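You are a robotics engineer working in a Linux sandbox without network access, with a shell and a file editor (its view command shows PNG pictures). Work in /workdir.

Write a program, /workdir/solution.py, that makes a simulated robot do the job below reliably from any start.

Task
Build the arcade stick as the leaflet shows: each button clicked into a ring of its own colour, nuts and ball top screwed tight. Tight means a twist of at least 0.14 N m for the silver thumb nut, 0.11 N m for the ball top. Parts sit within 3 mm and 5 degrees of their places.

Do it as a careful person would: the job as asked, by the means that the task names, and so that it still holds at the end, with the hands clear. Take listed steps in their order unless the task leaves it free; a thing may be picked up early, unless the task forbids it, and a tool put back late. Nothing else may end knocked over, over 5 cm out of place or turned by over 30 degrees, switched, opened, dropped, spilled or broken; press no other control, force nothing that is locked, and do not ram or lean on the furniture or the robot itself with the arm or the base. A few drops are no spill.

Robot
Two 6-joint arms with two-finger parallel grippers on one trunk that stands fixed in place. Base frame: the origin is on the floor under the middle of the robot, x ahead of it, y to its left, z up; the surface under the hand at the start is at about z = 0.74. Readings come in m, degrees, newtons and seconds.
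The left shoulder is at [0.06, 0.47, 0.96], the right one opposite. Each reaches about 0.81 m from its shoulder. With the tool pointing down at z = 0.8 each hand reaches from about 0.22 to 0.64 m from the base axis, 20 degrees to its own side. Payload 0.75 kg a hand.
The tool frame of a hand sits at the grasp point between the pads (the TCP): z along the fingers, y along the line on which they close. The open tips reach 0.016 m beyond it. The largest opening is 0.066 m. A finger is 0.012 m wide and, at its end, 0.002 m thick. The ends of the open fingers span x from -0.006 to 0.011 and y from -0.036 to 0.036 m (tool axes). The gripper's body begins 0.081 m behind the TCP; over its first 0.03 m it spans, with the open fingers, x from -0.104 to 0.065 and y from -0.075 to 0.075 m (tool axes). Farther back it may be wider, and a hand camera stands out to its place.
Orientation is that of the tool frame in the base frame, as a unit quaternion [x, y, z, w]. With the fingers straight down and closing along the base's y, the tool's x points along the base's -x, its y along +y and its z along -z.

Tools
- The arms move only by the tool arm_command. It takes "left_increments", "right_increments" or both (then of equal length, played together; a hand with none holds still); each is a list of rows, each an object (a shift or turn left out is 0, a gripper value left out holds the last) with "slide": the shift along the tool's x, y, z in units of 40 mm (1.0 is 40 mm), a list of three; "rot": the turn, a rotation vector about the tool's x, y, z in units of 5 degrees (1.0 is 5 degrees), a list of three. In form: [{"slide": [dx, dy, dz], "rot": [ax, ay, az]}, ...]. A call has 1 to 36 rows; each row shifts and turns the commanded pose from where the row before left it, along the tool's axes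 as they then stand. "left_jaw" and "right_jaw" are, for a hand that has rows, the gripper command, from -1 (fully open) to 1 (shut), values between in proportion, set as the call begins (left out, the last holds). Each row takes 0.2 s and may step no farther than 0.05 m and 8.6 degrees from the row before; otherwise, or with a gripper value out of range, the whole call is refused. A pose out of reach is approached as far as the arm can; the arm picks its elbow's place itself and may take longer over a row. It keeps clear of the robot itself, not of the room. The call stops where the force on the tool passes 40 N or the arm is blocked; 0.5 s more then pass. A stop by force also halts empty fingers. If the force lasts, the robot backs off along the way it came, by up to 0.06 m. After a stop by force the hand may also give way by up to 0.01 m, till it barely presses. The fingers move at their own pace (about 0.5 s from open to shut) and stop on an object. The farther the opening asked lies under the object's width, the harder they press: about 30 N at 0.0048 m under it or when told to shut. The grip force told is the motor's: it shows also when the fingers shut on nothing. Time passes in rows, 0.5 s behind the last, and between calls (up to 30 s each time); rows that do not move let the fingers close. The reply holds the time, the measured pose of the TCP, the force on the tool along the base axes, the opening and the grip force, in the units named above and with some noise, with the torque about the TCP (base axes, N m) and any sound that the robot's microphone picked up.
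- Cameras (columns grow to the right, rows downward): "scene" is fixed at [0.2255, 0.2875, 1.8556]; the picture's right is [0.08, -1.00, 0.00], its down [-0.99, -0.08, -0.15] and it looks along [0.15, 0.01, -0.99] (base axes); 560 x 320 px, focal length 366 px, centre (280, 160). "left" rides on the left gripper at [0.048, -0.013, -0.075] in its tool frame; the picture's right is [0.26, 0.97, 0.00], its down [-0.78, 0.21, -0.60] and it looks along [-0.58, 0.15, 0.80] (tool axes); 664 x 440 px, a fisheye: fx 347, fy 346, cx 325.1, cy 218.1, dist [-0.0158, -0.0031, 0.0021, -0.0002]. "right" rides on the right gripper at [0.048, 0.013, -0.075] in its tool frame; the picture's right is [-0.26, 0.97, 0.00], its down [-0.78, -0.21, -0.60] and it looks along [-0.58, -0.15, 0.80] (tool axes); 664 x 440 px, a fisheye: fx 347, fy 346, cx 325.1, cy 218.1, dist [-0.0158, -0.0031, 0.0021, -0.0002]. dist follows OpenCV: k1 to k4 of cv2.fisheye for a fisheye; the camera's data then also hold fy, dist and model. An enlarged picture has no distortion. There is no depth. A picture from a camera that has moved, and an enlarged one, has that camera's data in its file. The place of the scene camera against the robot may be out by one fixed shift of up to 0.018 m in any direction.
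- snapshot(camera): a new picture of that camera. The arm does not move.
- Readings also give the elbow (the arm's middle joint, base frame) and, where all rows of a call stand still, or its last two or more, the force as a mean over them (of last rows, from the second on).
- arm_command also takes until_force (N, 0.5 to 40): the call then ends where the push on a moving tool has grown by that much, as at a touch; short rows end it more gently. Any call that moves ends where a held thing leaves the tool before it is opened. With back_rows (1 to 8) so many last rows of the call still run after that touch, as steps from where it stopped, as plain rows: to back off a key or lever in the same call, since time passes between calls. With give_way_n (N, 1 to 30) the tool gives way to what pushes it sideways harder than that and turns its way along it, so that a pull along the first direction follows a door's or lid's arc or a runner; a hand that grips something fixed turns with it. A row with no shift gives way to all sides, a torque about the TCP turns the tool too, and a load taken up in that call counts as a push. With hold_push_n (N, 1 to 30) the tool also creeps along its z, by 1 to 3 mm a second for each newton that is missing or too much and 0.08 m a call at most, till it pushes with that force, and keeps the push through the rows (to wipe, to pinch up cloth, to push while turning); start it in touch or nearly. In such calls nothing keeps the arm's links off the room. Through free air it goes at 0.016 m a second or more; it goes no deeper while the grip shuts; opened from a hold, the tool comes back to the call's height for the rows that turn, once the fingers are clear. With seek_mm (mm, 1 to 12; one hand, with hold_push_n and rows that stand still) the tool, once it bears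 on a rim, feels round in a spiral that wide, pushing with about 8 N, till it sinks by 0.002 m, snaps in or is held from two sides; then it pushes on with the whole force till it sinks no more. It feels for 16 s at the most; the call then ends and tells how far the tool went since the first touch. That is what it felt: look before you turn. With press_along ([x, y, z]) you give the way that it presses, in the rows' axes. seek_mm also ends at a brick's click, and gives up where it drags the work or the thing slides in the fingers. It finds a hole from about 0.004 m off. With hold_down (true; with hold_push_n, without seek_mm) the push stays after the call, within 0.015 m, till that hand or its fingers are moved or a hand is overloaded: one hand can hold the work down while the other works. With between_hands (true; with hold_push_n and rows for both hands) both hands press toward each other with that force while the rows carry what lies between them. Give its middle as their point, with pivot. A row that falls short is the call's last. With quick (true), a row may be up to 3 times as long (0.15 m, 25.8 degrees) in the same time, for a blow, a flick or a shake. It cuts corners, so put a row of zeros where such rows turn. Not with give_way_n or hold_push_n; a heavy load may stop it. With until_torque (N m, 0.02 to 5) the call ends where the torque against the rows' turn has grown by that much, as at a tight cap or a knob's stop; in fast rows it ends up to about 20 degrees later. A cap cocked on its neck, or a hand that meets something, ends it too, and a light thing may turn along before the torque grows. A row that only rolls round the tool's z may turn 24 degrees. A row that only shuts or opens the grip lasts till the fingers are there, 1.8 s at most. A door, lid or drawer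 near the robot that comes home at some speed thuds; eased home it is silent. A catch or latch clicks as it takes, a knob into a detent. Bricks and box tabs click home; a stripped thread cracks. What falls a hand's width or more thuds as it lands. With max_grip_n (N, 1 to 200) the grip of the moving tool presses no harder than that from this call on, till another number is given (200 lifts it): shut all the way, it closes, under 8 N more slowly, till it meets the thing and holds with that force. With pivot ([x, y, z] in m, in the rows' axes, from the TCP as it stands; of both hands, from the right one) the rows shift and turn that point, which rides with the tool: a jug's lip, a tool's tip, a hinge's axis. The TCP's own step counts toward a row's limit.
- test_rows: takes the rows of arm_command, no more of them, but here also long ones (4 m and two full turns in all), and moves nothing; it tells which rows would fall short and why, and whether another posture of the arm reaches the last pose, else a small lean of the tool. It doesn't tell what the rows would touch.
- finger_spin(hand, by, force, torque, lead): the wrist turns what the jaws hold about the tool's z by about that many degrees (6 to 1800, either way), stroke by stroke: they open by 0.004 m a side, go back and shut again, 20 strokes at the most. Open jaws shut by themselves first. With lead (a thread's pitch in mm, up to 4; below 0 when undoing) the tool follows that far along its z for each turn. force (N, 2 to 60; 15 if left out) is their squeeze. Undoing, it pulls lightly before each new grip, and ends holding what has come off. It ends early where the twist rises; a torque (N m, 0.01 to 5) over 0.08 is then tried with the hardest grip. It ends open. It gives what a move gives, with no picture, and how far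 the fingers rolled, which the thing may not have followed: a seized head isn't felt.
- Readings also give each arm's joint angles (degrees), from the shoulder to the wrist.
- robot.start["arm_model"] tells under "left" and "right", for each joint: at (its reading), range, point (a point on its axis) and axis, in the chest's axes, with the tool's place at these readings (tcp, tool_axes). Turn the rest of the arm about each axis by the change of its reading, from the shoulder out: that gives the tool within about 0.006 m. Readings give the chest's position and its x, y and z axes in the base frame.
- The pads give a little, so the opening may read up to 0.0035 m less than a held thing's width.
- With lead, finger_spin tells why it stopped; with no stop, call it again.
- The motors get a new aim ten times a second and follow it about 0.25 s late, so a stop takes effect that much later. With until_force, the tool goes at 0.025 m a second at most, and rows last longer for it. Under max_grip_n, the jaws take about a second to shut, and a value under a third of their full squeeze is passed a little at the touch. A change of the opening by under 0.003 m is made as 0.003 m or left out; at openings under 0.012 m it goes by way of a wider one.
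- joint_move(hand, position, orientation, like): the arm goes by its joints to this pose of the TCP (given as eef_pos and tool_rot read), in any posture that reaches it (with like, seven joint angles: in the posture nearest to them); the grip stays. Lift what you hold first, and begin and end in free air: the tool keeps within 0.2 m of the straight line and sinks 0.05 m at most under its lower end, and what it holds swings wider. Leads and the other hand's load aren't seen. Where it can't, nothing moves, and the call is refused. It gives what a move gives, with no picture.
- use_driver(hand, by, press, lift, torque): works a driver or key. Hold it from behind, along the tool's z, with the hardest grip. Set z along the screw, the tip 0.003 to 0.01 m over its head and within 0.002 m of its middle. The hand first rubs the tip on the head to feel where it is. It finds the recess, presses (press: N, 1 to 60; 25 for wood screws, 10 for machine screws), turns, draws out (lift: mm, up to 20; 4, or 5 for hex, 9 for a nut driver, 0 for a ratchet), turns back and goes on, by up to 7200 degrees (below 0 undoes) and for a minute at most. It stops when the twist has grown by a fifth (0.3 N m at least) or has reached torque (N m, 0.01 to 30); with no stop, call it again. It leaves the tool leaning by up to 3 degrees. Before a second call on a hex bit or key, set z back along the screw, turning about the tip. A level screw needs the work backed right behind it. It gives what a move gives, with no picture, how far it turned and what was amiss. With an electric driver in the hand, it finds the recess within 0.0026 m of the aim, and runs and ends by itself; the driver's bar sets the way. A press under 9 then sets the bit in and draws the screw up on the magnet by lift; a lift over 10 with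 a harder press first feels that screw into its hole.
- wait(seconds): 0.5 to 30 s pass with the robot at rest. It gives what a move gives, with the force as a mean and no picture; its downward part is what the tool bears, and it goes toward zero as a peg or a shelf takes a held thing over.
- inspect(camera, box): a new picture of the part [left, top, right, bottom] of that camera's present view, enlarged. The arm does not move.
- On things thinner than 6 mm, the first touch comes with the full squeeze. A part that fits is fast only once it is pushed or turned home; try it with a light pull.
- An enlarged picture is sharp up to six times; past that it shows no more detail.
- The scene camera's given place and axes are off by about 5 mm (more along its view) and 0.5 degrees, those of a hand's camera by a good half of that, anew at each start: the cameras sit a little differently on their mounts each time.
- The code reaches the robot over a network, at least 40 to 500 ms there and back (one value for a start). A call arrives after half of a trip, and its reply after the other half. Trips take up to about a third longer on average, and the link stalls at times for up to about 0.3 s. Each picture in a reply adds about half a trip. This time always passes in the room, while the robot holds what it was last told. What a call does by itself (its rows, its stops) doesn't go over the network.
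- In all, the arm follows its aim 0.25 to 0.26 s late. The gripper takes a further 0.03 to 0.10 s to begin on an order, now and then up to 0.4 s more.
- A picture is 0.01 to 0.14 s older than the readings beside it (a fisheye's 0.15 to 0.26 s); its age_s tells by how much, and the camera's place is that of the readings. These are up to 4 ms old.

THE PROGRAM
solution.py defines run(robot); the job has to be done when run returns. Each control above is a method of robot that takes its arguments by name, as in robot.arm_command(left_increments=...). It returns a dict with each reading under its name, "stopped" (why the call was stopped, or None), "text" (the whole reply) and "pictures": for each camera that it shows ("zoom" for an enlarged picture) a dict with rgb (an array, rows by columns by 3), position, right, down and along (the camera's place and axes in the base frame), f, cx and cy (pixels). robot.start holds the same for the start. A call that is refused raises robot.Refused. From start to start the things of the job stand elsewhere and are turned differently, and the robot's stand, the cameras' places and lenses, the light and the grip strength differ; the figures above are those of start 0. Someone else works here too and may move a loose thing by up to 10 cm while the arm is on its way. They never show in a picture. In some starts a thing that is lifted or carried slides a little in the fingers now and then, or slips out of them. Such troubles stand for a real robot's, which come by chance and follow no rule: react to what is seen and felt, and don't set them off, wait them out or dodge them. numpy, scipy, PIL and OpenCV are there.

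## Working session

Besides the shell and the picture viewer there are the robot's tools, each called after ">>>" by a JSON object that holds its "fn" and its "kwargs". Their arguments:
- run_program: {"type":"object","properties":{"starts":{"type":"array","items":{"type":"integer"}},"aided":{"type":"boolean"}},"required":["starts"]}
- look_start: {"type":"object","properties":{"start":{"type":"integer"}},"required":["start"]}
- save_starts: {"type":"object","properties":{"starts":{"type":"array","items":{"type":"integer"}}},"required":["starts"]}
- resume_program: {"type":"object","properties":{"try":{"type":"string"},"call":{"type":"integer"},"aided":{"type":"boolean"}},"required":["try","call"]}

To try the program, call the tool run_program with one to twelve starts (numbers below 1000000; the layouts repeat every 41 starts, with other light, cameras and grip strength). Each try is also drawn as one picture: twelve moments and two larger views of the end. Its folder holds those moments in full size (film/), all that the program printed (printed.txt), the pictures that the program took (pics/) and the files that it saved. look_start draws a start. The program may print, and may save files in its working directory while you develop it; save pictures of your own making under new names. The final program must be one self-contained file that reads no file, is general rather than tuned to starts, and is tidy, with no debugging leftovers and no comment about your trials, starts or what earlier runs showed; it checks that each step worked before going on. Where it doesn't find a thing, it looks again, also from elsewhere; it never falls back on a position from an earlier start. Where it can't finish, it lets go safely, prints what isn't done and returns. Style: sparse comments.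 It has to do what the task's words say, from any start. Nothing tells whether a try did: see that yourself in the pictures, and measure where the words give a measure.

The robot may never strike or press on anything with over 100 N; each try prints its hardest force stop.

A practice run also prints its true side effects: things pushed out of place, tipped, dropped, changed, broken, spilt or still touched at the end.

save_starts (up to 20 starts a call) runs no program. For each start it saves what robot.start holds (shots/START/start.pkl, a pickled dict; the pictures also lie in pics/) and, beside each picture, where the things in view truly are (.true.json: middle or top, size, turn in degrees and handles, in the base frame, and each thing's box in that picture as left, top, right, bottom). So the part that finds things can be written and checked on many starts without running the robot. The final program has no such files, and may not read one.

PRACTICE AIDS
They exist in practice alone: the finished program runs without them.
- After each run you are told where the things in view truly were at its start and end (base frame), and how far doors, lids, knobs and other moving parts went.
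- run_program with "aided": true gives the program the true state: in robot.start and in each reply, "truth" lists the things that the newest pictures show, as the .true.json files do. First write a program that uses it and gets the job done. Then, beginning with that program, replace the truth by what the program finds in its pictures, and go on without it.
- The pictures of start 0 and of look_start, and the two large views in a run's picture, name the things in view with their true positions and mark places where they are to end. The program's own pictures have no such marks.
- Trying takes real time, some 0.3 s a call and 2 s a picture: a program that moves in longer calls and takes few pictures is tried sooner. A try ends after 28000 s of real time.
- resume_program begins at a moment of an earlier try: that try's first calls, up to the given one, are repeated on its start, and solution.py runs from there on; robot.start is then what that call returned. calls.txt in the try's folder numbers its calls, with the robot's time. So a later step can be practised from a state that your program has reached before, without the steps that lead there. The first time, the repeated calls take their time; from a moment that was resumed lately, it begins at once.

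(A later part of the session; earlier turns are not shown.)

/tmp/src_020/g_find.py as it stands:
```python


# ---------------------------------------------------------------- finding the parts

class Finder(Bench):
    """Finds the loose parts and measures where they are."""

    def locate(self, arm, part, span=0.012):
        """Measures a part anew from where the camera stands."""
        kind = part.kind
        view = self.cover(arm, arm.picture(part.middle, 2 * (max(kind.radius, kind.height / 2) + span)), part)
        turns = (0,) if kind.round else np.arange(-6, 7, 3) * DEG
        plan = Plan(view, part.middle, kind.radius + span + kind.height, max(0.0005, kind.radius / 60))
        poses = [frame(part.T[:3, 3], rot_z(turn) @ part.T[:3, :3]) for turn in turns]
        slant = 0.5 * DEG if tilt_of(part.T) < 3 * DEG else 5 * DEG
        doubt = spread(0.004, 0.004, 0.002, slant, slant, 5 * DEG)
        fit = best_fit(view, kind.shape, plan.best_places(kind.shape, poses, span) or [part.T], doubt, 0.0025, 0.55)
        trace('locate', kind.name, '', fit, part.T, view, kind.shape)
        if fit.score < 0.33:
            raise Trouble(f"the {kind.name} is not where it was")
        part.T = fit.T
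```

```bash
cd /workdir; cat src/g_find.py
```

```text
# ---------------------------------------------------------------- finding the parts

def grown(mask, cells):
    return ndimage.binary_dilation(mask, iterations=cells)


def oddities(tints, seen):
    """Where neither the mat nor the table shows."""
    red, blue = np.moveaxis(tints, -1, 0)
    odd = ((red > 0.105) | (red < -0.22) | (blue > 0.17)) & seen
    return ndimage.binary_fill_holes(odd | ndimage.binary_closing(odd, iterations=2))


class Finder(Bench):
    """Finds the loose parts, keeps their list up to date, and maps the heights of the bare mat and table."""

    def __init__(self, robot):
        super().__init__(robot)
        self.levels = np.full(Terrain.SIZE, np.nan, np.float32)
        self.strangers, self.focus = [], None

    def missing(self):
        return [kind for kind, count in COUNTS.items() if sum(part.kind is kind for part in self.parts) < count]

    def on_bench(self, points):
        x, y, _ = np.moveaxis(apply(inv(self.site), points), -1, 0)
        free = (x > -0.2) & (x < 0.37) & (np.abs(y) < 0.6)
        for easel in self.easels:
            x, y, _ = np.moveaxis(apply(inv(self.site @ easel), points), -1, 0)
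            free &= (x < -0.005) | (np.abs(y) > 0.22)
        return free

    def on_case(self, point):
        return bool(np.all(np.abs(apply(inv(self.case.T), point)[:2]) < (0.08, 0.13)))

    def level_at(self, spot):
        """The height of the bare ground that is nearest to a spot."""
        for radius in np.arange(0.01, 0.08, 0.004):
            levels = self.levels[Terrain.index(spot + radius * ring(24))]
            if np.isfinite(levels).sum() > 12:
                return np.nanmedian(levels)
        return self.ground

    def notice(self, arm, sure=None):
        """Takes a picture, forgets parts that are gone from it and adds those that are new; the view."""
        view = self.cover(arm, arm.picture())
        loose = [part for part in self.loose() if part.kind is not PANEL]
        view.blockers = [(fingers(arm.width, 1.5), arm.T), (CASE_BLOCK, self.case.T)]
        view.blockers += [(EASEL, self.site @ T) for T in self.easels]
        view.blockers += [(part.kind.shape, part.T) for part in self.parts if part not in loose]
        height = view.eye[2] - self.ground
        plan = Plan(view, view.eye - UP * (height - 0.008), 1.2 * height, 0.0015)
        seen = plan.seen & self.on_bench(plan.points) & (unit(view.eye - plan.points)[..., 2] > 0.62)
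        tints = arm.tints(plan.rgb)
        odd = oddities(tints, seen)
        self.map_ground(plan, seen, odd, tints[..., 1] < -0.14)
        known = np.zeros_like(odd)
        for part in loose:
            patch = plan.silhouette(part.kind.shape, part.T)
            faded = patch.sum() > 40 and seen[patch].mean() > 0.6 and odd[patch & seen].mean() < 0.35
            if faded and part is not sure and self.measure(arm, part, span=0.006).score < part.kind.passing:
                trace('gone', part.kind.name, part.middle)
                self.parts.remove(part)
            else:
                known |= patch
        self.sort_out(arm, plan, seen, odd & ~grown(known, 3))
        return view

    def map_ground(self, plan, seen, odd, table):
        light = np.clip(40 * np.log(plan.rgb.sum(-1) + 24), 0, 255).astype(np.uint8)
        busy = grown(odd | (light < cv2.medianBlur(light, 15) - 12), 1)[seen]
        level, eye = self.ground - self.MAT * table[seen], plan.view.eye
        rays = plan.points[seen] - eye
        self.levels[Terrain.index(eye + rays * ((level - eye[2]) / rays[:, 2])[:, None])] = np.where(busy, np.nan, level)

    def vacate(self, part):
        """Maps the ground that a part and its shadow have covered."""
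        level, reach = self.level_at(part.middle), np.arange(-1, 1, 0.02) * (part.kind.radius + 0.02)
        if apply(part.T, part.kind.corners)[:, 2].min() < level + 0.006:
            cells = Terrain.index(part.middle + grid(reach, reach, [0]))
            self.levels[cells] = np.nan_to_num(self.levels[cells], nan=level)

    def sort_out(self, arm, plan, seen, odd):
        """Goes through the patches that no known part accounts for, the thickest first."""
        for _ in range(30):
            depth = ndimage.distance_transform_edt(odd) * plan.grain
            girth, peak = depth.max(), np.unravel_index(depth.argmax(), depth.shape)
            if girth < 0.0055:
                return
            cores = ndimage.label(depth > 0.7 * girth)[0]
            core = cores == cores[peak]
            patch = (ndimage.distance_transform_edt(~core) * plan.grain < girth) & odd
            spot, odd = plan.points[core].mean(0), odd & ~grown(patch, 2)
            colour = colour_name(arm.tints(plan.rgb[patch]))
            dark = plan.rgb[patch].mean() < 0.5 * np.median(plan.rgb[grown(patch, 8) & ~patch].mean(-1))
            kinds = [kind for kind in COUNTS if (colour in kind.colours or colour is None and kind in (BOARD, SLEEVE))
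                     and 0.62 < girth / kind.girth < 1.65 and not (kind is NUT and dark)
                     and sum(part.kind is kind and part.seat is not None for part in self.parts) < COUNTS[kind]
                     and (kind is not PANEL or PANEL in self.missing())]
            hidden = 1 - seen[grown(patch, 2) & ~patch].mean()
            if PANEL in self.missing() and not colour and not dark and girth > 0.012 and hidden > 0.1:
                kinds = [PANEL]
            tries = sum(norm(spot - other) < 0.01 for other in self.strangers)
            if not kinds or hidden > (0.9 if PANEL in kinds else 0.35) or tries > (hidden < 0.15) * 2:
                continue
            ground = np.r_[spot[:2], self.level_at(spot)]
            part = self.find_panel(arm, plan.view, ground) if PANEL in kinds else self.identify(arm, kinds, ground)
            trace('patch', ground.round(3), 'girth %.1f' % (girth * 1e3), colour, 'dark' * int(dark), 'hidden %.2f' % hidden, '->', part and part.kind.name)
            if part:
                self.register(part)
                odd &= ~grown(plan.silhouette(part.kind.shape, part.T), 3)
            else:
                self.strangers.append(spot)

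    def register(self, part):
        """Adds a part to the list, in place of what it shows to be out of date."""
        kind = part.kind
        for other in self.loose():
            offset = apply(inv(part.T), other.middle)[:2]
            same = other.kind is kind and (COUNTS[kind] == 1 or norm(other.middle - part.middle) < 1.5 * kind.girth)
            if same or not kind.round and np.all(np.abs(offset) < kind.corners[:, :2].max(0)):
                self.parts.remove(other)
        self.parts.append(part)

    def find_panel(self, arm, view, spot):
        guess = frame([*spot[:2], self.ground + 0.02])
        fit = self.seek(self.cover(arm, view), PANEL.shape, guess, 0.15, np.arange(0, 360, 5) * DEG, 0.003)
        trace('panel', '', '', fit, guess, view, PANEL.shape)
        if fit.score > 0.28 and fit.count > 300:
            fit = self.measure(arm, Part(PANEL, fit.T), 2 * DEG)
            if fit.score > 0.45 and fit.count > 300:
                return Part(PANEL, frame(fit.T[:3, 3], rot_z(yaw_of(fit.T))) if tilt_of(fit.T) < 3 * DEG else fit.T)

    def identify(self, arm, kinds, spot, span=0.014):
        """The part that a closer look at a spot shows, if it is of one of the kinds."""
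        extent = max(max(kind.radius, kind.height / 2) for kind in kinds)
        view = self.cover(arm, arm.picture(spot + 0.01 * UP, 2 * (extent + span)))
        plan, best = Plan(view, spot + 0.01 * UP, 2 * extent + span, 0.001), (0.0, None)
        tints = arm.tints(plan.rgb)
        odd = oddities(tints, plan.seen)
        for tipped, kind in itertools.product((False, True), kinds):
            if tipped and (best[0] > 0.17 or not kind.tilts):
                continue
            fit = self.fit_resting(view, kind, spot, span, tipped)
            outline = plan.silhouette(kind.shape, fit.T)
            inside, beside = outline & plan.seen, grown(outline, 5) & ~grown(outline, 2) & plan.seen
            whole = fit.count > 0.6 * len(kind.shape.outline(apply(inv(fit.T), view.eye)))
            if not (whole and inside.any() and beside.any()) or tipped and kind.round and tilt_of(fit.T) < 11 * DEG:
                continue
            filled = 0.55 if self.on_case(spot) else odd[inside].mean() - odd[beside].mean()
            merit = fit.score - kind.passing - 0.04 * tipped - 0.5 * max(0.0, 0.55 - filled)
            colour = colour_name(tints[inside])
            trace('  ident', kind.name, 'tilt %.0f filled %.2f merit %.2f %s' % (tilt_of(fit.T) / DEG, filled, merit, colour), fit, frame(spot, fit.T[:3, :3]), view, kind.shape)
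            if merit > best[0] and colour in kind.colours:
                best = merit, Part(kind, fit.T, colour)
        return best[1]

    def fit_resting(self, view, kind, spot, span, tipped):
        """The best fit of a part that stands, or else lies, within `span` of a spot."""
        span += 0.4 * kind.reach
        plan = Plan(view, spot + 0.01 * UP, span + 1.3 * max(kind.radius, kind.height), kind.shape.pitch * 0.7 * MM)
        if tipped:
            headings = np.arange(0, 360, 15 if kind.round else 8) * DEG
            groups = [[kind.resting(spot, rot_z(heading) @ rot([tilt * DEG, 0, 0]))
                       for heading in headings[:1 if tilt == 180 else None]] for tilt in kind.tilts]
        else:
            spins = [0] if kind.round else np.arange(0, 360 / len(kind.turns), 5) * DEG
            levels = [spot[2]] if self.on_case(spot) else self.ground + np.array([0, -self.MAT, *kind.stands])
            groups = [[kind.resting(np.r_[spot[:2], level], rot_z(spin)) for spin in spins] for level in levels]
        starts = [T for poses in groups for T in plan.best_places(kind.shape, poses, span) or poses[:1]]
        slant = (10 if tipped else 0.5) * DEG
        fit = best_fit(view, kind.shape, starts, spread(0.005, 0.005, 0.004, slant, slant, 10 * DEG), 0.003, 0.55, 3)
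        if kind is WEIGHT and not tipped:
            # Its rounded edges tell its distance less well than the ground does.
            ray = fit.T[:3, 3] - view.eye
            fit.T = frame(view.eye + ray * (spot[2] - view.eye[2]) / ray[2], fit.T[:3, :3])
        return fit

    def survey(self, enough, near, distance):
        """Looks over the bench from a point outward, till it has seen enough."""
        spots = apply(self.site, grid(np.arange(-0.18, 0.36, 0.04), np.arange(-0.56, 0.57, 0.04), [0]))
        spots, self.strangers = spots[self.on_bench(spots)], []
        while not enough():
            spots = spots[self.terrain(0.002).heights[Terrain.index(spots)] < self.ground + 0.02]
            if not len(spots):
                break
            apart = np.linalg.norm(spots[:, None] - spots, axis=-1)
            x, y, _ = np.abs(apply(inv(self.site), spots)).T
            worth = (apart < 0.35 * distance) @ np.where((x < 0.2) & (y < 0.46), 1, 0.15)
            best = np.argmax(np.log(worth) - np.linalg.norm((spots - near)[:, :2], axis=1) / 0.2)
            near, done = spots[best], apart[best] < 0.045
            arm = self.nearer_arm(near)
            if self.look_at(arm, near, distance):
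                view = self.notice(arm)
                clear = np.mean([view.sees(spots + 0.035 * side) for side in ring(8)], 0) > 0.7
                done |= clear & view.sees(spots) & (unit(view.eye - spots)[:, 2] > 0.72)
            trace('survey', arm.hand, apply(inv(self.site), near).round(2), 'left', (~done).sum(), [k.name for k in self.missing()])
            spots = spots[~done]

    def search_case(self, kind, near):
        """Looks for a part that has fallen into the case or onto the panel."""
        level = PANEL_TOP if self.lid else FLOOR
        spots = apply(self.case.T, grid((-52, 0, 52), (-104, -52, 0, 52, 104), [level]) * MM)
        for spot in sorted(spots, key=lambda spot: norm(spot - near)):
            arm = self.nearer_arm(spot)
            part = self.look_at(arm, spot, 0.22) and self.identify(arm, [kind], spot, 0.036)
            if part and all(norm((other.middle - part.middle)[:2]) > 0.014 for other in self.parts
                            if other.kind.round or other.kind is kind):
                return self.register(part)

    def measure(self, arm, part, slant=0.5 * DEG, span=0.012):
        """Fits a part anew from where the camera stands."""
        kind = part.kind
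        view = self.cover(arm, arm.picture(part.middle, 2 * (max(kind.radius, kind.height / 2) + span)), part)
        turns = (0,) if kind.round else np.arange(-6, 7, 3) * DEG
        plan = Plan(view, part.middle, kind.radius + span + kind.height, kind.shape.pitch * 0.7 * MM)
        slant = slant if tilt_of(part.T) < 3 * DEG else 5 * DEG
        doubt, fit = spread(0.004, 0.004, 0.003, slant, slant, 5 * DEG), None
        for guess in [part.T] + [part.T @ OVERTURNED] * (kind is NUT and not self.on_case(part.middle)):
            poses = [frame(guess[:3, 3], rot_z(turn) @ guess[:3, :3]) for turn in turns]
            rival = best_fit(view, kind.shape, plan.best_places(kind.shape, poses, span) + [guess], doubt, 0.0025, 0.55)
            fit = rival if fit is None or rival.score > fit.score + 0.03 else fit
        trace('measure', kind.name, '', fit, part.T, view, kind.shape)
        return fit

    def confirm(self, arm, part):
        """Brings a part's place, and what lies round it, up to date from a hand that hovers over it."""
        fit = self.measure(arm, part, span=0.03 if part.kind is WEIGHT else 0.012)
        if fit.score < part.kind.passing:
            self.parts.remove(part)
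            self.strangers = []
            self.notice(arm)
            raise Trouble(f"the {part.kind.name} is not where it was")
        part.T = fit.T
        self.notice(arm, part)
        if part not in self.parts:
            raise Trouble(f"the {part.kind.name} shows in two places")

    def review(self, part):
        """Forgets a part, and looks afresh at where it was and at the ground between the arms."""
        self.parts.remove(part)
        self.strangers, self.focus = [], part.middle
        for spot in (part.middle, np.array([0.3, 0, self.ground])):
            arm = self.nearer_arm(spot)
            if self.look_at(arm, spot, 0.25):
                self.notice(arm)
```

```bash
cd /workdir; cat src/f_bench.py
```

```text
# ---------------------------------------------------------------- the bench

class Part:
    """A part as last seen; once it is built in, `seat` is its place in the case's axes."""

    def __init__(self, kind, T, colour=None):
        self.kind, self.T, self.colour, self.seat = kind, T, colour, None

    @property
    def middle(self):
        return apply(self.T, self.kind.height / 2 * UP)


class Terrain:
    """Heights over the bench, with every solid grown sideways by a margin."""

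    CELL, CORNER, SIZE = 0.002, np.array([-0.2, -1.1]), (650, 1100)

    def __init__(self, solids, ground, margin):
        heights = np.full(self.SIZE, ground, np.float32)
        for corners in sorted(solids, key=lambda corners: corners[:, 2].max()):
            outline = cv2.convexHull(self.cells(corners)[:, ::-1].copy())
            cv2.fillConvexPoly(heights, outline, max(ground, float(corners[:, 2].max())))
        span = 2 * round(margin / self.CELL) + 1
        self.heights = cv2.dilate(heights, cv2.getStructuringElement(cv2.MORPH_ELLIPSE, (span, span)))

    @classmethod
    def cells(cls, points):
        return np.round((points[..., :2] - cls.CORNER) / cls.CELL).astype(np.int32)

    @classmethod
    def index(cls, points):
        return tuple(np.moveaxis(np.clip(cls.cells(points), 0, np.array(cls.SIZE) - 1), -1, 0))

    def clearance(self, points):
        return float((points[:, 2] - self.heights[self.index(points)]).min())


class Bench:
    """Both arms, their calibration, the things around them, and safe ways between those."""

    TABLE, MAT = 0.745, 0.008
    WALLS = [grid((-1, 1), (0.625, 1.5), [1]), grid((0.59, 1), (-1.5, 1.5), [1])]

    def __init__(self, robot):
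        self.robot = robot
        self.arms = [Arm(robot, hand) for hand in HANDS]
        self.calibration = Calibration(arm.geometry for arm in self.arms)
        self.case = self.site = None
        self.parts = []
        # Like the walls, in the axes of the case's first site; till it is found, all that the stand may cover.
        self.easels = [frame([0.21, y, -0.01]) for y in (-0.15, 0.14)]

    @property
    def ground(self):
        return self.case.T[2, 3] - 0.002 if self.case else self.TABLE

    @property
    def lid(self):
        """The panel, once it lies on the case."""
        return next((part for part in self.parts if part.kind is PANEL and part.seat is not None), None)

    def loose(self, kind=None, colour=None):
        held = [arm.held for arm in self.arms]
        return [part for part in self.parts if part.seat is None and part not in held
                and kind in (None, part.kind) and colour in (None, part.colour)]

    def things(self, without=None):
        held = [arm.held for arm in self.arms]
        things = [(part.kind.shape, part.T) for part in self.parts if part is not without and part not in held]
        return things + ([(CASE, self.case.T)] if self.case and without is not self.case else [])

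    def terrain(self, margin, without=None, ground=None, trunk=0.152):
        solids = [apply(T, solid.corners) for shape, T in self.things(without) for solid in shape.solids]
        fixed = self.WALLS + [apply(T, step) for T in self.easels for step in EASEL_STEPS]
        solids += [apply(self.site, corners) for corners in fixed] if self.case else []
        return Terrain(solids + [grid((-0.2, trunk), (-0.55, 0.55), [1.2])], ground or self.ground, margin)

    def travel(self, arm, T, opening=None, headroom=0.012):
        """Up as far as needed, across, and down to T."""
        for other in self.arms:
            if other is not arm and not other.parked and T is not None:
                self.travel(other, None)
        home = frame([0.275, arm.chain.shoulder[1] * (0.95 if arm.hand == "left" else 0.8), 1.0], DOWN)
        goal, start = home if T is None else arm.within_reach(T), arm.T
        opening = None if arm.held else opening
        body, terrain = arm.body(opening or 0), self.terrain(headroom, trunk=0.115)
        if norm(gap(goal, start)[:2]) > 0.03:
            tallest = LEVER.height if self.loose(LEVER) and not arm.held else BALL.height
            terrain.heights = np.maximum(terrain.heights, self.ground + tallest)
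        floor = min(start[2, 3], goal[2, 3]) if self.case else 1.0
        for via, height in itertools.product(([], [home]), floor + np.arange(0, 0.3, 0.012)):
            poses = [arm.within_reach(lifted(P, max(0.0, height - P[2, 3]))) for P in (start, *via, goal)]
            if any(arm.geometry.joints(P) is None for P in poses[1:]):
                continue
            if arm.geometry.joints(poses[0]) is None:
                poses = poses[1:]
            across = arm.way(poses[1:], 0.012, 6 * DEG, arm.joints(poses[0])) or [arm.joints(poses[0])]
            if all(terrain.clearance(apply(arm.geometry.tool(q), body)) > headroom for q in across):
                break
        else:
            raise Trouble("no free way")
        ends = [P for P, near in ((poses[0], start), (poses[-1], goal)) if norm(gap(P, near)) > 0.001]
        poses = [P for P in poses if any(P is end for end in ends) or not (P is poses[0] or P is poses[-1])] + [goal]
        heavy = arm.load > 0.15
        stride, turn = (0.02, 8 * DEG) if heavy else (0.03, 14 * DEG) if arm.held else (0.05, 18 * DEG)
        if not arm.follow(arm.way(poses, stride, turn), 1, opening=opening, quick=not heavy):
            raise Trouble(f"the {arm.hand} arm was stopped on its way: {arm.stopped}")
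        arm.parked = T is None

    def viewpoints(self, arm, point, distance):
        """Poses from which the camera sees a point between the fingers, with the sight line's lean and the joints."""
        sight = DOWN @ unit([-0.45, -0.12 * arm.chain.side, 0.88])
        terrain, body = self.terrain(0.04), hand_points(arm.OPEN)[::3]
        outward = unit((point - arm.chain.shoulder) * [1, 1, 0])
        leans = [(0, 0)] + list(itertools.product((15, 30, 45, 60), (0, -45, 45, -100, 100, 180)))
        for (lean, side), turn in itertools.product(np.array(leans) * DEG, np.arange(0, 360, 20) * DEG):
            along = np.sin(lean) * rot_z(side) @ outward - np.cos(lean) * UP
            R = swing(-UP, along) @ rot_z(turn) @ swing(sight, -UP) @ DOWN
            T = frame(point - along * distance / np.cos(lean) ** 0.7 - R @ arm.geometry.mount[:3, 3], R)
            if R[2, 2] < -0.6 and T[0, 3] > 0.22 and arm.chain.side * T[1, 3] < 0.1:
                q = arm.geometry.joints(T, spare=0.015)
                if q is not None and abs(q[3]) < 55 * DEG and terrain.clearance(apply(T, body)) > 0.04:
                    yield T, lean, q

    def look_at(self, arm, point, distance):
        """Takes the camera to a near view of a point from well above."""
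        options = list(self.viewpoints(arm, point, distance))
        if options:
            self.travel(arm, min(options, key=lambda o: 4 * o[1] + np.abs(o[2] - arm.q).max())[0], arm.OPEN)
        return bool(options)

    def nearer_arm(self, point):
        return min(self.arms, key=lambda arm: norm(point - arm.chain.shoulder))

    def away(self, point):
        return norm((point - self.nearer_arm(point).chain.shoulder)[:2])

    def cover(self, arm, view, without=None):
        """Brings a view up to date with the calibration and with what may hide a thing in it."""
        tool = arm.geometry.tool(*view.posture)
        view.T, view.blockers = tool @ arm.geometry.mount, [(fingers(arm.width, 0.7), tool)] + self.things(without)
        if arm.held and arm.held is not without:
            view.blockers.append((arm.held.kind.shape, tool @ arm.grip))
        return view

    @staticmethod
    def seek(view, shape, guess, span, turns=(0,), grain=0.002):
        """The best fit of a shape within `span` of a guess."""
        extent = np.abs(shape.samples[:, :2]).max()
        plan = Plan(view, guess[:3, 3] + UP * shape.samples[:, 2].mean(), span + 1.3 * extent, grain)
        poses = [frame(guess[:3, 3], rot_z(turn) @ guess[:3, :3]) for turn in turns]
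        doubt = spread(0.02, 0.02, 0.015, 4 * DEG, 4 * DEG, 6 * DEG)
        return best_fit(view, shape, plan.best_places(shape, poses, span) or [guess], doubt, 4 * grain, 0.6, 20)

    def sight(self, arm, view):
        """Fits the case in a view and improves the calibration by it."""
        self.cover(arm, view, self.case)
        doubt = self.calibration.doubt(arm.geometry, view.posture, self.case.T[:3, 3], self.case)
        span = 3 * np.sqrt(np.trace(doubt[:3, :3])) + 0.2 * np.sqrt(doubt[5, 5])
        if span > 0.015:
            fit = self.seek(view, CASE, self.case.T, min(span + 0.01, 0.08), np.arange(-9, 10, 3) * DEG)
        else:
            fit = best_fit(view, CASE, [self.case.T], 4 * doubt, max(span / 2, 0.002), 0.6)
        trace('sight', arm.hand, 'span %.0f' % (span * 1e3), fit, self.case.T, view, CASE)
        good = fit.score > 0.42 and fit.count > 200
        if good:
            self.calibration.add(arm.geometry, view, fit, self.case)
            self.site = self.case.T
            beside = apply(fit.T, grid((-0.125, -0.11, 0.11), np.linspace(-0.13, 0.13, 9), [0]))
            arm.mat_tints += list(tint(view.sample(view.project(beside[view.sees(beside)]), 2)))
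        return good

    def track_case(self, arm, view, T=None, doubt=None, span=0.015):
        """Where a view shows the case, given where it is expected, and the doubt that is left."""
        T = self.case.T if T is None else T
        doubt = spread(1.5 * MM, 1.5 * MM, 1.2 * MM, 0.2 * DEG, 0.2 * DEG, 0.4 * DEG) if doubt is None else doubt
        shape = LID if self.lid else CASE
        fit = best_fit(self.cover(arm, view, self.lid or self.case), shape, [T], doubt, 0.004, 0.55)
        if fit.count > 60 and fit.score < 0.42:
            turns = np.arange(-4, 4.1, 2 * min(1, 0.015 / span)) * DEG * span / 0.015
            fit = max(fit, self.seek(view, shape, T, span, turns), key=lambda fit: fit.score)
        trace('track', arm.hand, '', fit, T, view, shape)
        if fit.count > 150 and fit.score < 0.3:
            raise Trouble("the case is not where it was")
        if fit.count < 60 or fit.score < 0.42:
            return T, doubt
        self.case.T = frame([*fit.T[:2, 3], self.case.T[2, 3]], rot_z(yaw_of(fit.T)))
        for part in self.parts:
            part.T = part.T if part.seat is None else self.case.T @ part.seat
        return fit.T, np.linalg.inv(np.linalg.inv(doubt) + fit.information) + 2 * Calibration.FLOOR

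    def sight_fingers(self, arm):
        view = arm.picture()
        fit = fit_shape(view, fingers(arm.width), arm.T, spread(*[4 * MM] * 3, *[0.3 * DEG] * 3), 0.005)
        trace('fingers', arm.hand, '', fit, arm.T)
        if fit.score > 0.6:
            self.calibration.add(arm.geometry, view, fit)
        return self.cover(arm, view)

    def find_case(self):
        arm = self.arms[0]
        for y, height in ((0.22, 0.42), (0.1, 0.36), (0.33, 0.36), (0.0, 0.42)):
            middle = np.array([0.44, y, self.TABLE])
            self.look_at(arm, middle, height)
            view = self.sight_fingers(arm)
            rough = self.seek(view, CASE, frame(middle), 0.25, np.arange(-12, 13, 4) * DEG, 0.003)
            trace('rough', '', '', rough, frame(middle), view, CASE)
            view = self.cover(arm, arm.picture(rough.T[:3, 3], 0.36))
            fit = self.seek(view, CASE, rough.T, 0.02, np.arange(-4, 5, 2) * DEG)
            trace('case', '', '', fit, frame(middle), view, CASE)
            if fit.score > 0.5 and fit.count > 250:
                level = frame([*fit.T[:2, 3], self.TABLE], rot_z(yaw_of(fit.T)))
                self.case = Landmark(level, spread(0.05, 0.05, 0.01, 0.05 * DEG, 0.05 * DEG, 10 * DEG))
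                self.calibration.add(arm.geometry, view, fit, self.case)
                self.site = self.case.T
                return
        raise Trouble("the case was not found")

    def calibrate(self, arm):
        """Looks at the case from the poses that tell the most about the arm's errors."""
        sighted, tried = 0, []
        for _ in range(14):
            middle = self.case.T[:3, 3] + 0.02 * UP
            options = [o for distance in (0.26, 0.31, 0.36) for o in self.viewpoints(arm, middle, distance)
                       if all(np.abs(o[2] - q).max() > 12 * DEG for q in tried)]

            def worth(option):
                doubt = self.calibration.doubt(arm.geometry, (option[2], 0.0), middle, self.case)
                news = np.linalg.slogdet(doubt)[1] if sighted else 0.0
                return news - 3 * option[1] - 0.3 * np.abs(option[2] - arm.q).max() + 3 * abs(option[0][1, 0])

            if not options:
                break
            T, _, q = max(options, key=worth)
            tried.append(q)
            self.travel(arm, T, arm.OPEN)
            if sighted < 2:
                self.sight_fingers(arm)
            sighted += self.sight(arm, arm.picture(middle, 0.3))
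            if sighted == 7:
                break
        if sighted < 4:
            raise Trouble(f"the {arm.hand} arm could not be calibrated")

    def fit_easel(self, view):
        middle = self.site @ frame([0.25, 0, -0.01])
        poses = [middle @ frame([0, y, 0], rot_z(turn * DEG))
                 for y, turn in grid(np.arange(-0.15, 0.16, 0.05), range(-16, 17, 2))]
        starts = Plan(view, middle[:3, 3], (0.2, 0.5), 0.004).best_places(EASEL, poses, 0.07, 12) or [middle]
        fit = best_fit(view, EASEL, starts, spread(0.02, 0.02, 0.003, 0.5 * DEG, 10 * DEG, 5 * DEG), 0.012)
        sides = np.sum(visible_edges(view, EASEL, fit.T)[0][:, 2] > 0)
        trace('easel', '', 'sides %d' % sides, fit, middle, view, EASEL)
        if fit.score > 0.72 and sides > 18 and fit.count > sides + 25:
            return inv(self.site) @ frame(fit.T[:3, 3], rot_z(yaw_of(fit.T)))

    def find_easel(self):
        for y in (0.0, 0.12, -0.12):
            point = apply(self.site, [0.18, y, 0])
            arm = self.nearer_arm(point)
            found = self.fit_easel(self.cover(arm, arm.picture())) if self.look_at(arm, point, 0.36) else None
            if found is not None:
                self.easels = [found]
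                return
```

```bash
cd /workdir; cat dev/brief.sh; cat dev/calls.py; cat dev/logged.py; cat dev/t_full.py; cat dev/t_res.py; cat dev/state.py; ls runs | tail -14
```

```text
#!/bin/bash
# brief.sh RUN from to [extra grep -v]
awk -v a=$2 -v b=$3 '$1+0>=a && $1+0<=b' /workdir/runs/$1/log.txt | grep -v "patch\|ident\|width 0\|apart\|checkpoint\|trying again${4:+\\|$4}" | sed 's/twist/tw/; s/width/w/; s/pic[0-9]*$//; s/<run_path>.Trouble: //' | awk '/  turn /{n++; l=$0; next} / sink /{m++; s=$0; next} {if(m){sub(/.*sink/,"",s); print "    " m " sinks ->" s}; m=0; if(n){sub(/.*turn/,"",l); print "    " n " turns ->" l}; n=0; $2=""; print}' | cut -c1-${W:-115}
"""calls.py RUN a b: true-ish tool poses of the calls a..b"""
exec(open('/workdir/dev/state.py').read())
run,a0,b0=sys.argv[1],int(sys.argv[2]),int(sys.argv[3]); L=pickle.load(open('/workdir/runs/%s/log.pkl'%run,'rb')); b=st(run)
for i in range(a0-1,b0):
    n,k,r,p=L[i]
    for a in b.arms:
        if a.hand+'_increments' in k:
            a.note(r); print(i+1,a.hand[0],len(k[a.hand+'_increments']),a.T[:3,3].round(3),'lean %.0f'%(lean_of(a.T)/DEG),(a.q/DEG).round().astype(int),np.round(r[a.hand+'_wrist_force']).astype(int),'%.1f'%(a.width*1e3),'STOP'*bool(r.get('stopped')))


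import pickle, time, traceback
np.set_printoptions(precision=4, suppress=True, linewidth=170)
_U=np.array([1e3,1e3,1e3,57.296,57.296,57.296])
def trace(*a):
    """dev only: logs a line; a Fit is shown against the pose after it, and drawn if a view and a shape follow"""
    out=[]; a=list(a)
    while a:
        x=a.pop(0)
        if isinstance(x,Fit):
            T0=a.pop(0); out.append('%.2f/%d %s'%(x.score,x.count,(gap(x.T,T0)*_U).round(1)))
            if a and isinstance(a[0],View):
                v,sh=a.pop(0),a.pop(0); out.append('pic%d'%LOG.pics)
                LOG.fits.append(dict(tag=out[0],call=LOG.pics,T=x.T,T0=T0,cam=v.T,score=x.score,uv=visible_edges(v,sh,x.T)[1].astype('f4'),posture=v.posture,what=str(out[1]),**({'tool':v.blockers[0][1]} if v.blockers else {})))
        elif isinstance(x,np.ndarray) and x.shape==(6,): out.append(str((x*_U).round(1)))
        elif isinstance(x,float): out.append('%.4g'%x)
        elif x!='' if isinstance(x,str) else True: out.append(str(x))
    print('%4d %4.0fs'%(len(LOG.log),LOG.time),*out)
class Logged:
    def __init__(s,robot):
        s.robot=robot; s.start=robot.start; s.Refused=robot.Refused; s.log=[]; s.extra={}; s.fits=[]; s.time=0; s.pics=0; s.first=0; s.truth=robot.start.get('truth')
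    def __getattr__(s,name):
        def call(**k):
            r=getattr(s.robot,name)(**k)
            s.log.append((name,k,{a:b for a,b in r.items() if a not in('pictures',)},{c:{a:b for a,b in p.items() if a!='rgb'} for c,p in r.get('pictures',{}).items()}))
            s.text=r['text']; s.time=r.get('time',s.time); s.truth=r.get('truth',s.truth)
            if r.get('pictures'): s.pics=len(s.log)
            odd={a:b for a,b in r.items() if b and not a.startswith(('left_','right_','chest','left joints','right joints')) and a not in('pictures','text','time','truth','arm_model','stops so far') and not a.startswith('stopped in')}
            if odd: trace('   >',name,odd)
            return r
        return call
    def save(s):
        pickle.dump(s.log,open('log.pkl','wb')); pickle.dump(s.extra,open('extra.pkl','wb')); pickle.dump(s.start,open('start.pkl','wb')); pickle.dump(s.fits,open('fits.pkl','wb'))
class _P(pickle.Pickler):
    def persistent_id(s,o):
        if o is LOG: return 'LOG'
        if isinstance(o,(type,Kind,Shape)) : return next((k for k,v in globals().items() if v is o),None)
class _Q(pickle.Unpickler):
    def persistent_load(s,k): return globals()[k]
def checkpoint(*state):
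    _P(open('state%d.pkl'%(len(LOG.log)+LOG.first),'wb')).dump(state); trace('checkpoint',len(LOG.log)+LOG.first)
def restore(run,call):
    LOG.first=call; return _Q(open('/workdir/runs/%s/state%d.pkl'%(run,call),'rb')).load()
def run(robot):
    import sys
    r=Logged(robot); t=time.time(); out=sys.stdout; sys.stdout=open('log.txt','w',buffering=1); r.say=lambda *a:print(*a,file=out)
    globals()['LOG']=r
    try: test(r)
    except Exception: print(traceback.format_exc()); r.say(traceback.format_exc()[-300:])
    finally: sys.stdout=out; r.save(); print('real %.0f s, sim %.0f s'%(time.time()-t,r.time))
KINDS={'steel weight':WEIGHT,'encoder board':BOARD,'lever unit':LEVER,'button panel':PANEL,'dust washer':WASHER,'shaft sleeve':SLEEVE,'silver thumb nut':NUT,'arcade button':BUTTON,'ball top':BALL}
def true_parts(truth,shift=np.zeros(3)):
    out=[]
    for t in truth:
        k=next((v for n,v in KINDS.items() if n in t['name']),None)
        if k is None: continue
        yaw=(t['yaw']+90*(k is PANEL))*DEG
        p=Part(k,frame(np.array(t['centre'])-k.height/2*UP+shift,rot_z(0 if k.round else yaw)),t['name'].split()[0] if k is BUTTON else None); p.tilt=t['tilt']; out.append(p)
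    return out
_fill=Builder.fill
def fill(s,place):
    checkpoint(s); trace('=====',place); _fill(s,place)
Builder.fill=fill
_recover=Builder.recover
def recover(s):
    if 'Trouble' not in traceback.format_exc().strip().split('\n')[-1]: print(traceback.format_exc())
    trace('TROUBLE',traceback.format_exc().strip().split('\n')[-1]); LOG.troubles.append(traceback.format_exc().strip().split(': ')[-1]); _recover(s)
Builder.recover=recover
def finish(b,go):
    LOG.troubles=[]
    try: go()
    except Trouble as e: trace('GIVE UP',e)
    finally:
        checkpoint(b); b.withdraw(); LOG.snapshot(camera='scene'); LOG.say('done %d/19'%sum(p.done for p in b.places),LOG.troubles[:6])
def test(robot):
    b=Builder(robot); finish(b,b.build)
exec(open('/workdir/dev/t_full.py').read())
def test(robot):
    import json
    jobs=json.load(open('/workdir/dev/resume.json')); t=robot.start['time']
    def when(j):
        L=pickle.load(open('/workdir/runs/%s/log.pkl'%j[0],'rb')); return [r['time'] for n,k,r,p in L[:j[1]] if 'time' in r][-1]
    job=min(jobs,key=lambda j:abs(when(j)-t)); b=restore(job[0],job[1])[0]
    b.failed_grasps=[]; b.mishaps=(Trouble,robot.Refused,ValueError,IndexError,cv2.error)
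    for p,n in zip(b.places,leaflet()):
        for k in ('entry','rise','catch','home','free'): setattr(p,k,getattr(n,k))
    for a in b.arms:
        if a.hand+'_eef_pos' in robot.start: a.note(robot.start)
    def go():
        for p in [p for p in b.places if not p.done][:job[2]]: b.fill(p)
    finish(b,go)
"""exec this: st(run,call) gives the checkpointed Builder under the present sources"""
import glob as _g
for _f in sorted(_g.glob('/workdir/src/[a-y]_*.py'))+['/workdir/dev/logged.py']: exec(compile(open(_f).read(),_f,'exec'))
class Refused(Exception): pass
class _L: log=[];fits=[];time=0;pics=0;first=0; Refused=RuntimeError
LOG=_L()
def st(run,call=None):
    if call is None: call=max(int(f.split('state')[-1][:-4]) for f in _g.glob('/workdir/runs/%s/state*.pkl'%run))
    return restore(run,call)[0]
def calls(run): return sorted(int(f.split('state')[-1][:-4]) for f in _g.glob('/workdir/runs/%s/state*.pkl'%run))
def show_parts(b):
    print('case',b.case.T[:3,3].round(3)); print('; '.join('%s %s %s t%.0f'%(p.kind.name,p.colour or '',p.middle.round(3),tilt_of(p.T)/DEG) for p in b.loose()))
def levelmap(b,places=()):
    L=b.levels; im=np.zeros(L.shape+(3,),'u1'); im[np.abs(L-b.ground)<.003]=(90,120,200); im[np.abs(L-b.ground+.008)<.003]=(90,170,110)
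    H=b.terrain(0.001).heights; im[H>b.ground+.002]=(230,200,120)
    for T in places: cv2.circle(im,tuple(int(v) for v in Terrain.cells(T[:3,3])[::-1]),2,(255,0,0),-1)
    return im[150:550,250:1000][::-1,::-1]
import sys; sys.path.insert(0,'/workdir/dev')
from util import load as _load
from mont import mont
def views(run,b,kinds=('snapshot',),upto=10**9):
    """(call, arm, View) of a run's hand pictures under b's calibration"""
    d='/workdir/runs/'+run; L=pickle.load(open(d+'/log.pkl','rb')); F=sorted((f for f in _g.glob(d+'/pics/*.png') if '/000_' not in f),key=lambda f:int(f.split('/')[-1].split('_')[0])); k=-1
    for i,(n,kw,r,p) in enumerate(L[:upto]):
        if 'left_eef_pos' in r: last=r
        k+=bool(p)
        if n in kinds and kw['camera'] in HANDS:
            a=b.arms[HANDS.index(kw['camera'])]; a.note(last); T=a.geometry.tool(a.q); v=View(_load(F[k]),T@a.geometry.mount,[(fingers(a.width,.7),T)]); v.posture=a.q,0.; v.tool=T; yield i+1,a,v
def draw(view,items,k=1,gamma=0.7):
    im=(255*(view.rgb/255.)**gamma).astype('u1'); im=cv2.resize(im,None,fx=k,fy=k,interpolation=cv2.INTER_CUBIC)
    for i,(sh,T) in enumerate(items):
        for u in visible_edges(view,sh,T)[1]: cv2.circle(im,tuple(np.round(((u+0.5)*k-0.5)*16).astype(int)),20,[(255,0,255),(0,255,255),(255,255,0)][i%3],-1,cv2.LINE_AA,4)
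    return im
026_start8
027_start18
028_start10
028_start13
028_start14
028_start15
028_start16
028_start17
028_start19
028_start4
028_start5
028_start6
028_start7
028_start9
```

```bash
cd /workdir; dev/brief.sh 028_start13 700 800 "grasp\|width" | cut -c1-170 | head -40; python3 dev/calls.py 028_start13 734 746 | cut -c1-200
```

```text
711  track right 0.66/654 [ 0.3 -0.5 0.6 0. 0. 0. ]
712  measure nut 0.35/205 [-1. 0.6 0.6 -0.2 0. 0. ]
712  ===== the nut at (66, -116) mm in the case
712  route nut right [ 0. 90. 0.] [ 0.294 -0.095 0.755] [0.282 0.005 0.75 ] relay 105 20.85
714  measure nut 0.51/260 [-0.7 0.2 -2.3 11. 2. 0. ]
722  grip nut 0.49/206 [ 0.2 0.5 -0.3 -1.6 0.1 -0. ]
724  grip nut 0.40/204 [-0. -0.1 0.2 0.1 -0.6 0.3]
730  route nut right [ 0. 60. 0.] [0.281 0.005 0.75 ] [ 0.386 -0.278 0.747] relay 105 16.32
732  measure nut 0.42/207 [ 1.4 0.8 1.1 0.8 -0. -0.7]
741  > arm_command {'stopped': 'stopped in row 1 (right hand): the force on the tool passed its limit at 43 N (the 
744  TROUBLE something is in the fingers' way at the nut
751  track left 0.73/932 [-0. 0. 0.9 -0. -0. -0. ]
751  route nut right [ 0. 60. 0.] [0.283 0.005 0.751] [ 0.386 -0.278 0.747] relay 105 16.59
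753  > arm_command {'right hand out of reach, approached as far as the arm can': "row 12 (row 12: the arm would mee
754  measure nut 0.41/199 [ 0. -0.7 0.3 0.3 0. -0.1]
759  > arm_command {'right hand out of reach, approached as far as the arm can': "row 1 (row 1: the arm would meet 
760  > arm_command {'right hand out of reach, approached as far as the arm can': "row 1 (row 1: the arm would meet 
761  > arm_command {'right hand out of reach, approached as far as the arm can': "row 1 (row 1: the arm would meet 
762  > arm_command {'right hand out of reach, approached as far as the arm can': "row 1 (row 1: the arm would meet 
763  > arm_command {'right hand out of reach, approached as far as the arm can': "row 1 (row 1: the arm would meet 
764  > arm_command {'right hand out of reach, approached as far as the arm can': "row 1 (row 1: the arm would meet 
765  > arm_command {'right hand out of reach, approached as far as the arm can': "row 1 (row 1: the arm would meet 
766  > arm_command {'right hand out of reach, approached as far as the arm can': "row 1 (row 1: the arm would meet 
766  TROUBLE something is in the fingers' way at the nut
773  track left 0.74/930 [ 0. 0.3 0.7 0. -0. -0. ]
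773  route nut right [ 0. -75. 0.] [0.283 0.005 0.752] [ 0.41 -0.146 0.747] relay 105 18.4
776  measure nut 0.55/209 [ 0.4 1.6 -0.3 0.1 0.9 0.1]
790  grip nut 0.36/205 [-0.1 -0.2 -0.5 -0.2 -0.1 0.2]
792  grip nut 0.35/205 [-0.1 0.6 0. 0.6 0.7 0.1]
798  route nut right [ 0. -15. 0.] [ 0.411 -0.149 0.747] [ 0.514 -0.036 0.809] 6.247
800  measure nut 0.44/206 [-0.8 -1.2 1.5 -0.2 0.2 -0. ]
734 r 1 [ 0.283 -0.028  0.796] lean 31 [ 57  30 108  44  23 -73] [ 2  2 -3] 32.9 
735 r 5 [ 0.28  -0.013  0.77 ] lean 31 [ 58  35 105  50  21 -77] [-1 -1  2] 32.9 
736 r 1 [ 0.283 -0.011  0.771] lean 32 [ 58  35 105  50  21 -78] [-1 -2  1] 32.9 
737 r 2 [ 0.285 -0.009  0.766] lean 31 [ 58  37 104  48  21 -76] [ -4 -10  10] 32.7 
738 r 1 [ 0.286 -0.008  0.766] lean 32 [ 58  37 104  51  21 -78] [ -5 -16  17] 32.1 
739 r 1 [ 0.286 -0.008  0.766] lean 32 [ 58  37 104  53  22 -80] [ -7 -21  25] 31.9 
740 r 2 [ 0.286 -0.008  0.766] lean 31 [ 58  37 103  49  21 -76] [ -8 -22  29] 31.9 
741 r 1 [ 0.286 -0.007  0.767] lean 31 [ 58  37 103  49  21 -77] [0 1 5] 32.9 STOP
742 r 1 [ 0.286 -0.007  0.767] lean 32 [ 58  37 103  51  22 -78] [-1 -4 10] 32.9 
743 r 1 [ 0.287 -0.007  0.767] lean 32 [ 58  37 103  52  22 -79] [ -2 -11  15] 32.4 
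744 r 2 [ 0.286 -0.007  0.766] lean 31 [ 58  37 103  48  21 -76] [ 0 -6 21] 32.9 
745 r 1 [ 0.286 -0.007  0.766] lean 31 [ 58  37 103  48  21 -76] [-2 -5 14] 32.9 
746 r 3 [ 0.283 -0.007  0.766] lean 31 [ 59  37 103  49  21 -76] [ -4 -10  16] 40.2 
```

```bash
cd /workdir; dev/brief.sh 028_start4 1035 1085 "grasp\|width" | cut -c1-130 | head -30; python3 dev/calls.py 028_start4 1052 1062 | cut -c1-200; echo; dev/brief.sh 028_start6 1290 1470 "width" | cut -c1-130 | head -70
```

```text
1039  grip button 0.54/224 [ 0.2 -0.1 1.2 -0.4 -0.1 -0. ]
1041  grip button 0.54/220 [ 0. -0.2 -1.1 0.6 0.9 0. ]
1041  track left 0.77/336 [-0.1 0.2 0. 0. 0. 0. ]
1043  grip button 0.55/220 [ 0. -0. -0.1 -0. -0. -0. ]
1043  track left 0.72/326 [ 0.2 -0. -0. 0. 0. -0. ]
1045  grip button 0.54/221 [ 0.1 -0.1 -0. -0. -0. -0. ]
1045  track left 0.70/319 [-0. -0. -0.3 0. 0. 0. ]
1047  tap [-0. -0.] [ 0.0909 -0.9607]
    7 sinks -> [ 1.1 -1.2 -2.  -0.2 -0.3  0. ] 7.9
1058  track left 0.71/417 [ 0.1 0.1 0.1 0. 0. -0. ]
1059  measure button 0.67/205 [-0.2 0.1 0.5 0.4 0.4 0. ]
1060  TROUBLE a pose is out of reach
1066  track left 0.81/689 [-0.2 -0.2 0.5 0. -0. 0. ]
1069  press 16 16.2 [-0.1 0.6 0.2 -0. 0.1 0.1]
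1070  > arm_command {'heard': 'snap'}
1070  press 21 22.1 [ 0.1 0.6 0.4 -0.2 -0.1 0.1]
1072  ===== the button at (-17, -60) mm in the case
1072  route button right [ 0. -10. 0.] [ 0.339 -0.333 0.746] [0.426 0.019 0.792] 4.038
1075  measure button 0.68/264 [ 1.5 1.1 0.9 0.2 -0.3 0.1]
1082  grip button 0.55/219 [ 2. 1.4 -0.1 -0.3 -0.4 0. ]
1084  grip button 0.57/221 [-0.5 -0.1 0.3 0.4 0.9 0. ]
1084  track right 0.69/373 [ 0.3 -0.3 -0.2 -0. -0. 0.1]
1052 l 2 [0.469 0.017 0.822] lean 11 [ 47  54  49   5  65 -13] [0 1 5] 31.5 
1053 l 2 [0.47  0.017 0.821] lean 11 [ 47  54  49   5  65 -13] [-2  3  9] 31.5 
1054 l 1 [0.469 0.017 0.822] lean 11 [ 47  54  49   5  65 -13] [-2  2 -1] 31.5 
1055 l 3 [0.47  0.016 0.824] lean 12 [ 47  54  49   5  66 -13] [0 0 0] 45.2 
1056 l 6 [0.467 0.019 0.847] lean 12 [ 47  51  50   5  67 -13] [ 4 -4 -1] 45.2 
1057 l 3 [0.466 0.02  0.847] lean 12 [ 47  51  50   5  67 -13] [ 3 -3  0] 66.1 
1060 l 3 [0.467 0.021 0.847] lean 3 [ 47  62  27   2  87 -12] [-4  5  0] 11.8 
1061 l 1 [0.467 0.02  0.85 ] lean 3 [ 47  63  26   3  88 -12] [0 1 0] 11.8 
1062 l 3 [0.468 0.02  0.853] lean 4 [ 47  63  26   3  88 -12] [0 0 0] 19.8 

1290  ===== the washer at (0, 78) mm in the case
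1290  route washer right [ 0. -30. 0.] [ 0.568 -0.022 0.758] [ 0.322 -0. 0.747] relay 49 14
1293  measure washer 0.73/284 [-0.2 0.3 0.9 -0. 0. 0. ]
1298  grasp [-0.6 -0.3 -0.1 0.4 -0. 0.1] opening 0.052 lift 1.2
1305  grip washer 0.55/237 [ 0. -0.3 -0. -0.4 0.2 0. ]
1307  grip washer 0.57/235 [ 0.3 0.6 -0.5 0.5 0.1 -0. ]
1313  route washer left [0. 0. 0.] [0.323 0.003 0.747] [0.438 0.255 0.809] 6
1316  measure washer 0.77/275 [-0.4 -0.6 0. -0. -0. -0. ]
1324  grasp [-0.2 0.2 -0.4 -0.1 0.1 0. ] opening 0.052 lift 12.5
1331  grip washer 0.60/230 [ 0.1 0. -1.1 -0.7 -0.5 -0. ]
1333  grip washer 0.58/231 [ 0.3 -0. -0.6 -0.1 -0.2 -0. ]
1333  track left 0.84/197 [-0.6 0.1 0.5 0. 0. 0.2]
1334  grip washer 0.57/231 [ 0. -0. -0.1 -0.1 -0.2 -0. ]
1334  track left 0.87/187 [ 0. -0. -0. 0. 0. 0.]
1336  grip washer 0.55/230 [-0. -0. 0.1 0.2 0.2 -0. ]
1336  track left 0.87/177 [ 0.1 -0. 0.4 0. -0. 0.1]
1339  tap [-0. -0.] [0.2362 0.5647]
    6 sinks -> [ 1.8 -0.5 21.6 -0.4 -0.6  0.5] 9.7
1349  tap [-0. -0.] [-0.465 0.28 ]
    4 sinks -> [-0.2  0.1 20.5 -0.3 -0.3  0.2] 9.3
1357  tap [ 0.3 -0.3] [ 0.6809 -0.2477]
    2 sinks -> [ 0.2  0.2 20.3 -0.6 -0.5  0.2] 8
1364  tap [-0.3 -0.9] [-0.7864 -1.046 ]
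    3 sinks -> [ 0.4  0.8 20.1 -0.7 -0.2 -0.1] 12.7
1372  tap [0.3 0.9] [0.6977 0.9711]
    3 sinks -> [ 0.6 -1.  20.  -0.6 -0.3  0.1] 10.2
1379  tap [ 0.3 -0.9] [ 0.6699 -0.569 ]
    3 sinks -> [ 0.7  0.6 20.  -0.9 -0.2 -0.1] 11.5
1386  tap [-0.9 0.6] [-1.3706 0.3289]
    3 sinks -> [ 0.8 -0.2 20.  -0.5  0.  -0.5] 10.7
1392  tap [-0.3 1.2] [-0.315 0.9519]
    3 sinks -> [ 0.1 -0.3 19.5 -0.2  0.2  0.1] 11.7
1398  tap [ 0.3 -1.5] [ 0.4094 -1.4827]
    3 sinks -> [-0.1  1.5 19.6 -0.7  0.1  0.6] 9.5
1405  tap [1.8 0.3] [2.6936 0.0544]
    2 sinks -> [ 0.  -0.9 20.8 -0.5 -0.7  0.2] 8.5
1411  tap [1.5 0.6] [1.2463 0.334 ]
    3 sinks -> [ 0.5 -0.9 20.5 -0.4 -0.7 -0. ] 8.2
1418  tap [-0.6 1.8] [-0.3993 1.9764]
    3 sinks -> [ 1.  -0.9 20.   0.  -0.2  0.1] 8.4
1421  TROUBLE the washer did not go in
1425  grip washer 0.09/230 [-0.4 0.3 -1.8 0.3 0.2 0. ]
1433  track left 0.83/538 [ 0.1 -0. 0.9 -0. -0. -0. ]
1433  route washer left [0. 0. 0.] [ 0.321 -0.001 0.747] [0.438 0.255 0.809] 6
1435  measure washer 0.79/274 [ 0.2 -0.8 -0.1 -0. 0. -0. ]
1442  grasp [ 0.5 0.1 0. -0. 0. 0.1] opening 0.052 lift 10.5
1448  grip washer 0.61/227 [ 0.3 -0.3 -1. -0.7 0.1 0. ]
1450  grip washer 0.60/227 [ 0.2 -0. -0.4 0. -0. -0. ]
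1450  track left 0.87/168 [-0. 0.1 0.4 0. 0. 0.1]
1451  grip washer 0.60/227 [ 0. -0. -0.1 -0. -0.1 -0. ]
1451  track left 0.88/168 [-0. -0. -0. -0. 0. 0.]
1452  grip washer 0.60/227 [ 0. -0. -0. -0. -0.1 -0. ]
1452  track left 0.87/168 [-0. -0. -0.1 -0. 0. 0. ]
1454  tap [-0. -0.] [0.2773 0.1685]
    4 sinks -> [ 2.   0.1 25.4 -0.3 -0.5  0.3] 9.6
1462  tap [-0. -0.] [0.0664 0.3326]
```

```bash
cd /workdir; grep -h " grasp " runs/028_start*/log.txt | awk '{print int($NF/3)*3}' | sort -n | uniq -c | tr '\n' ';'; echo; grep -n "TROUBLE" runs/028_start9/log.txt | cut -c1-120; grep -h "would meet" runs/028_start*/log.txt | sed 's/.*the arm would meet/meet/' | cut -c1-80 | sort | uniq -c
```

```text
    318 0;      1 3;      3 6;      2 9;      1 12;      2 15;      1 18;      1 21;      2 24;
156: 170  313s TROUBLE <run_path>.Trouble: the weight is not on its seat
      1 meet the robot's body; short by 0.007 m and 1.0 degrees)"}
      1 meet the robot's body; short by 0.008 m and 0.0 degrees)"}
      4 meet the robot's body; short by 0.008 m and 1.0 degrees)"}
      3 meet the robot's body; short by 0.009 m and 1.0 degrees)"}
```

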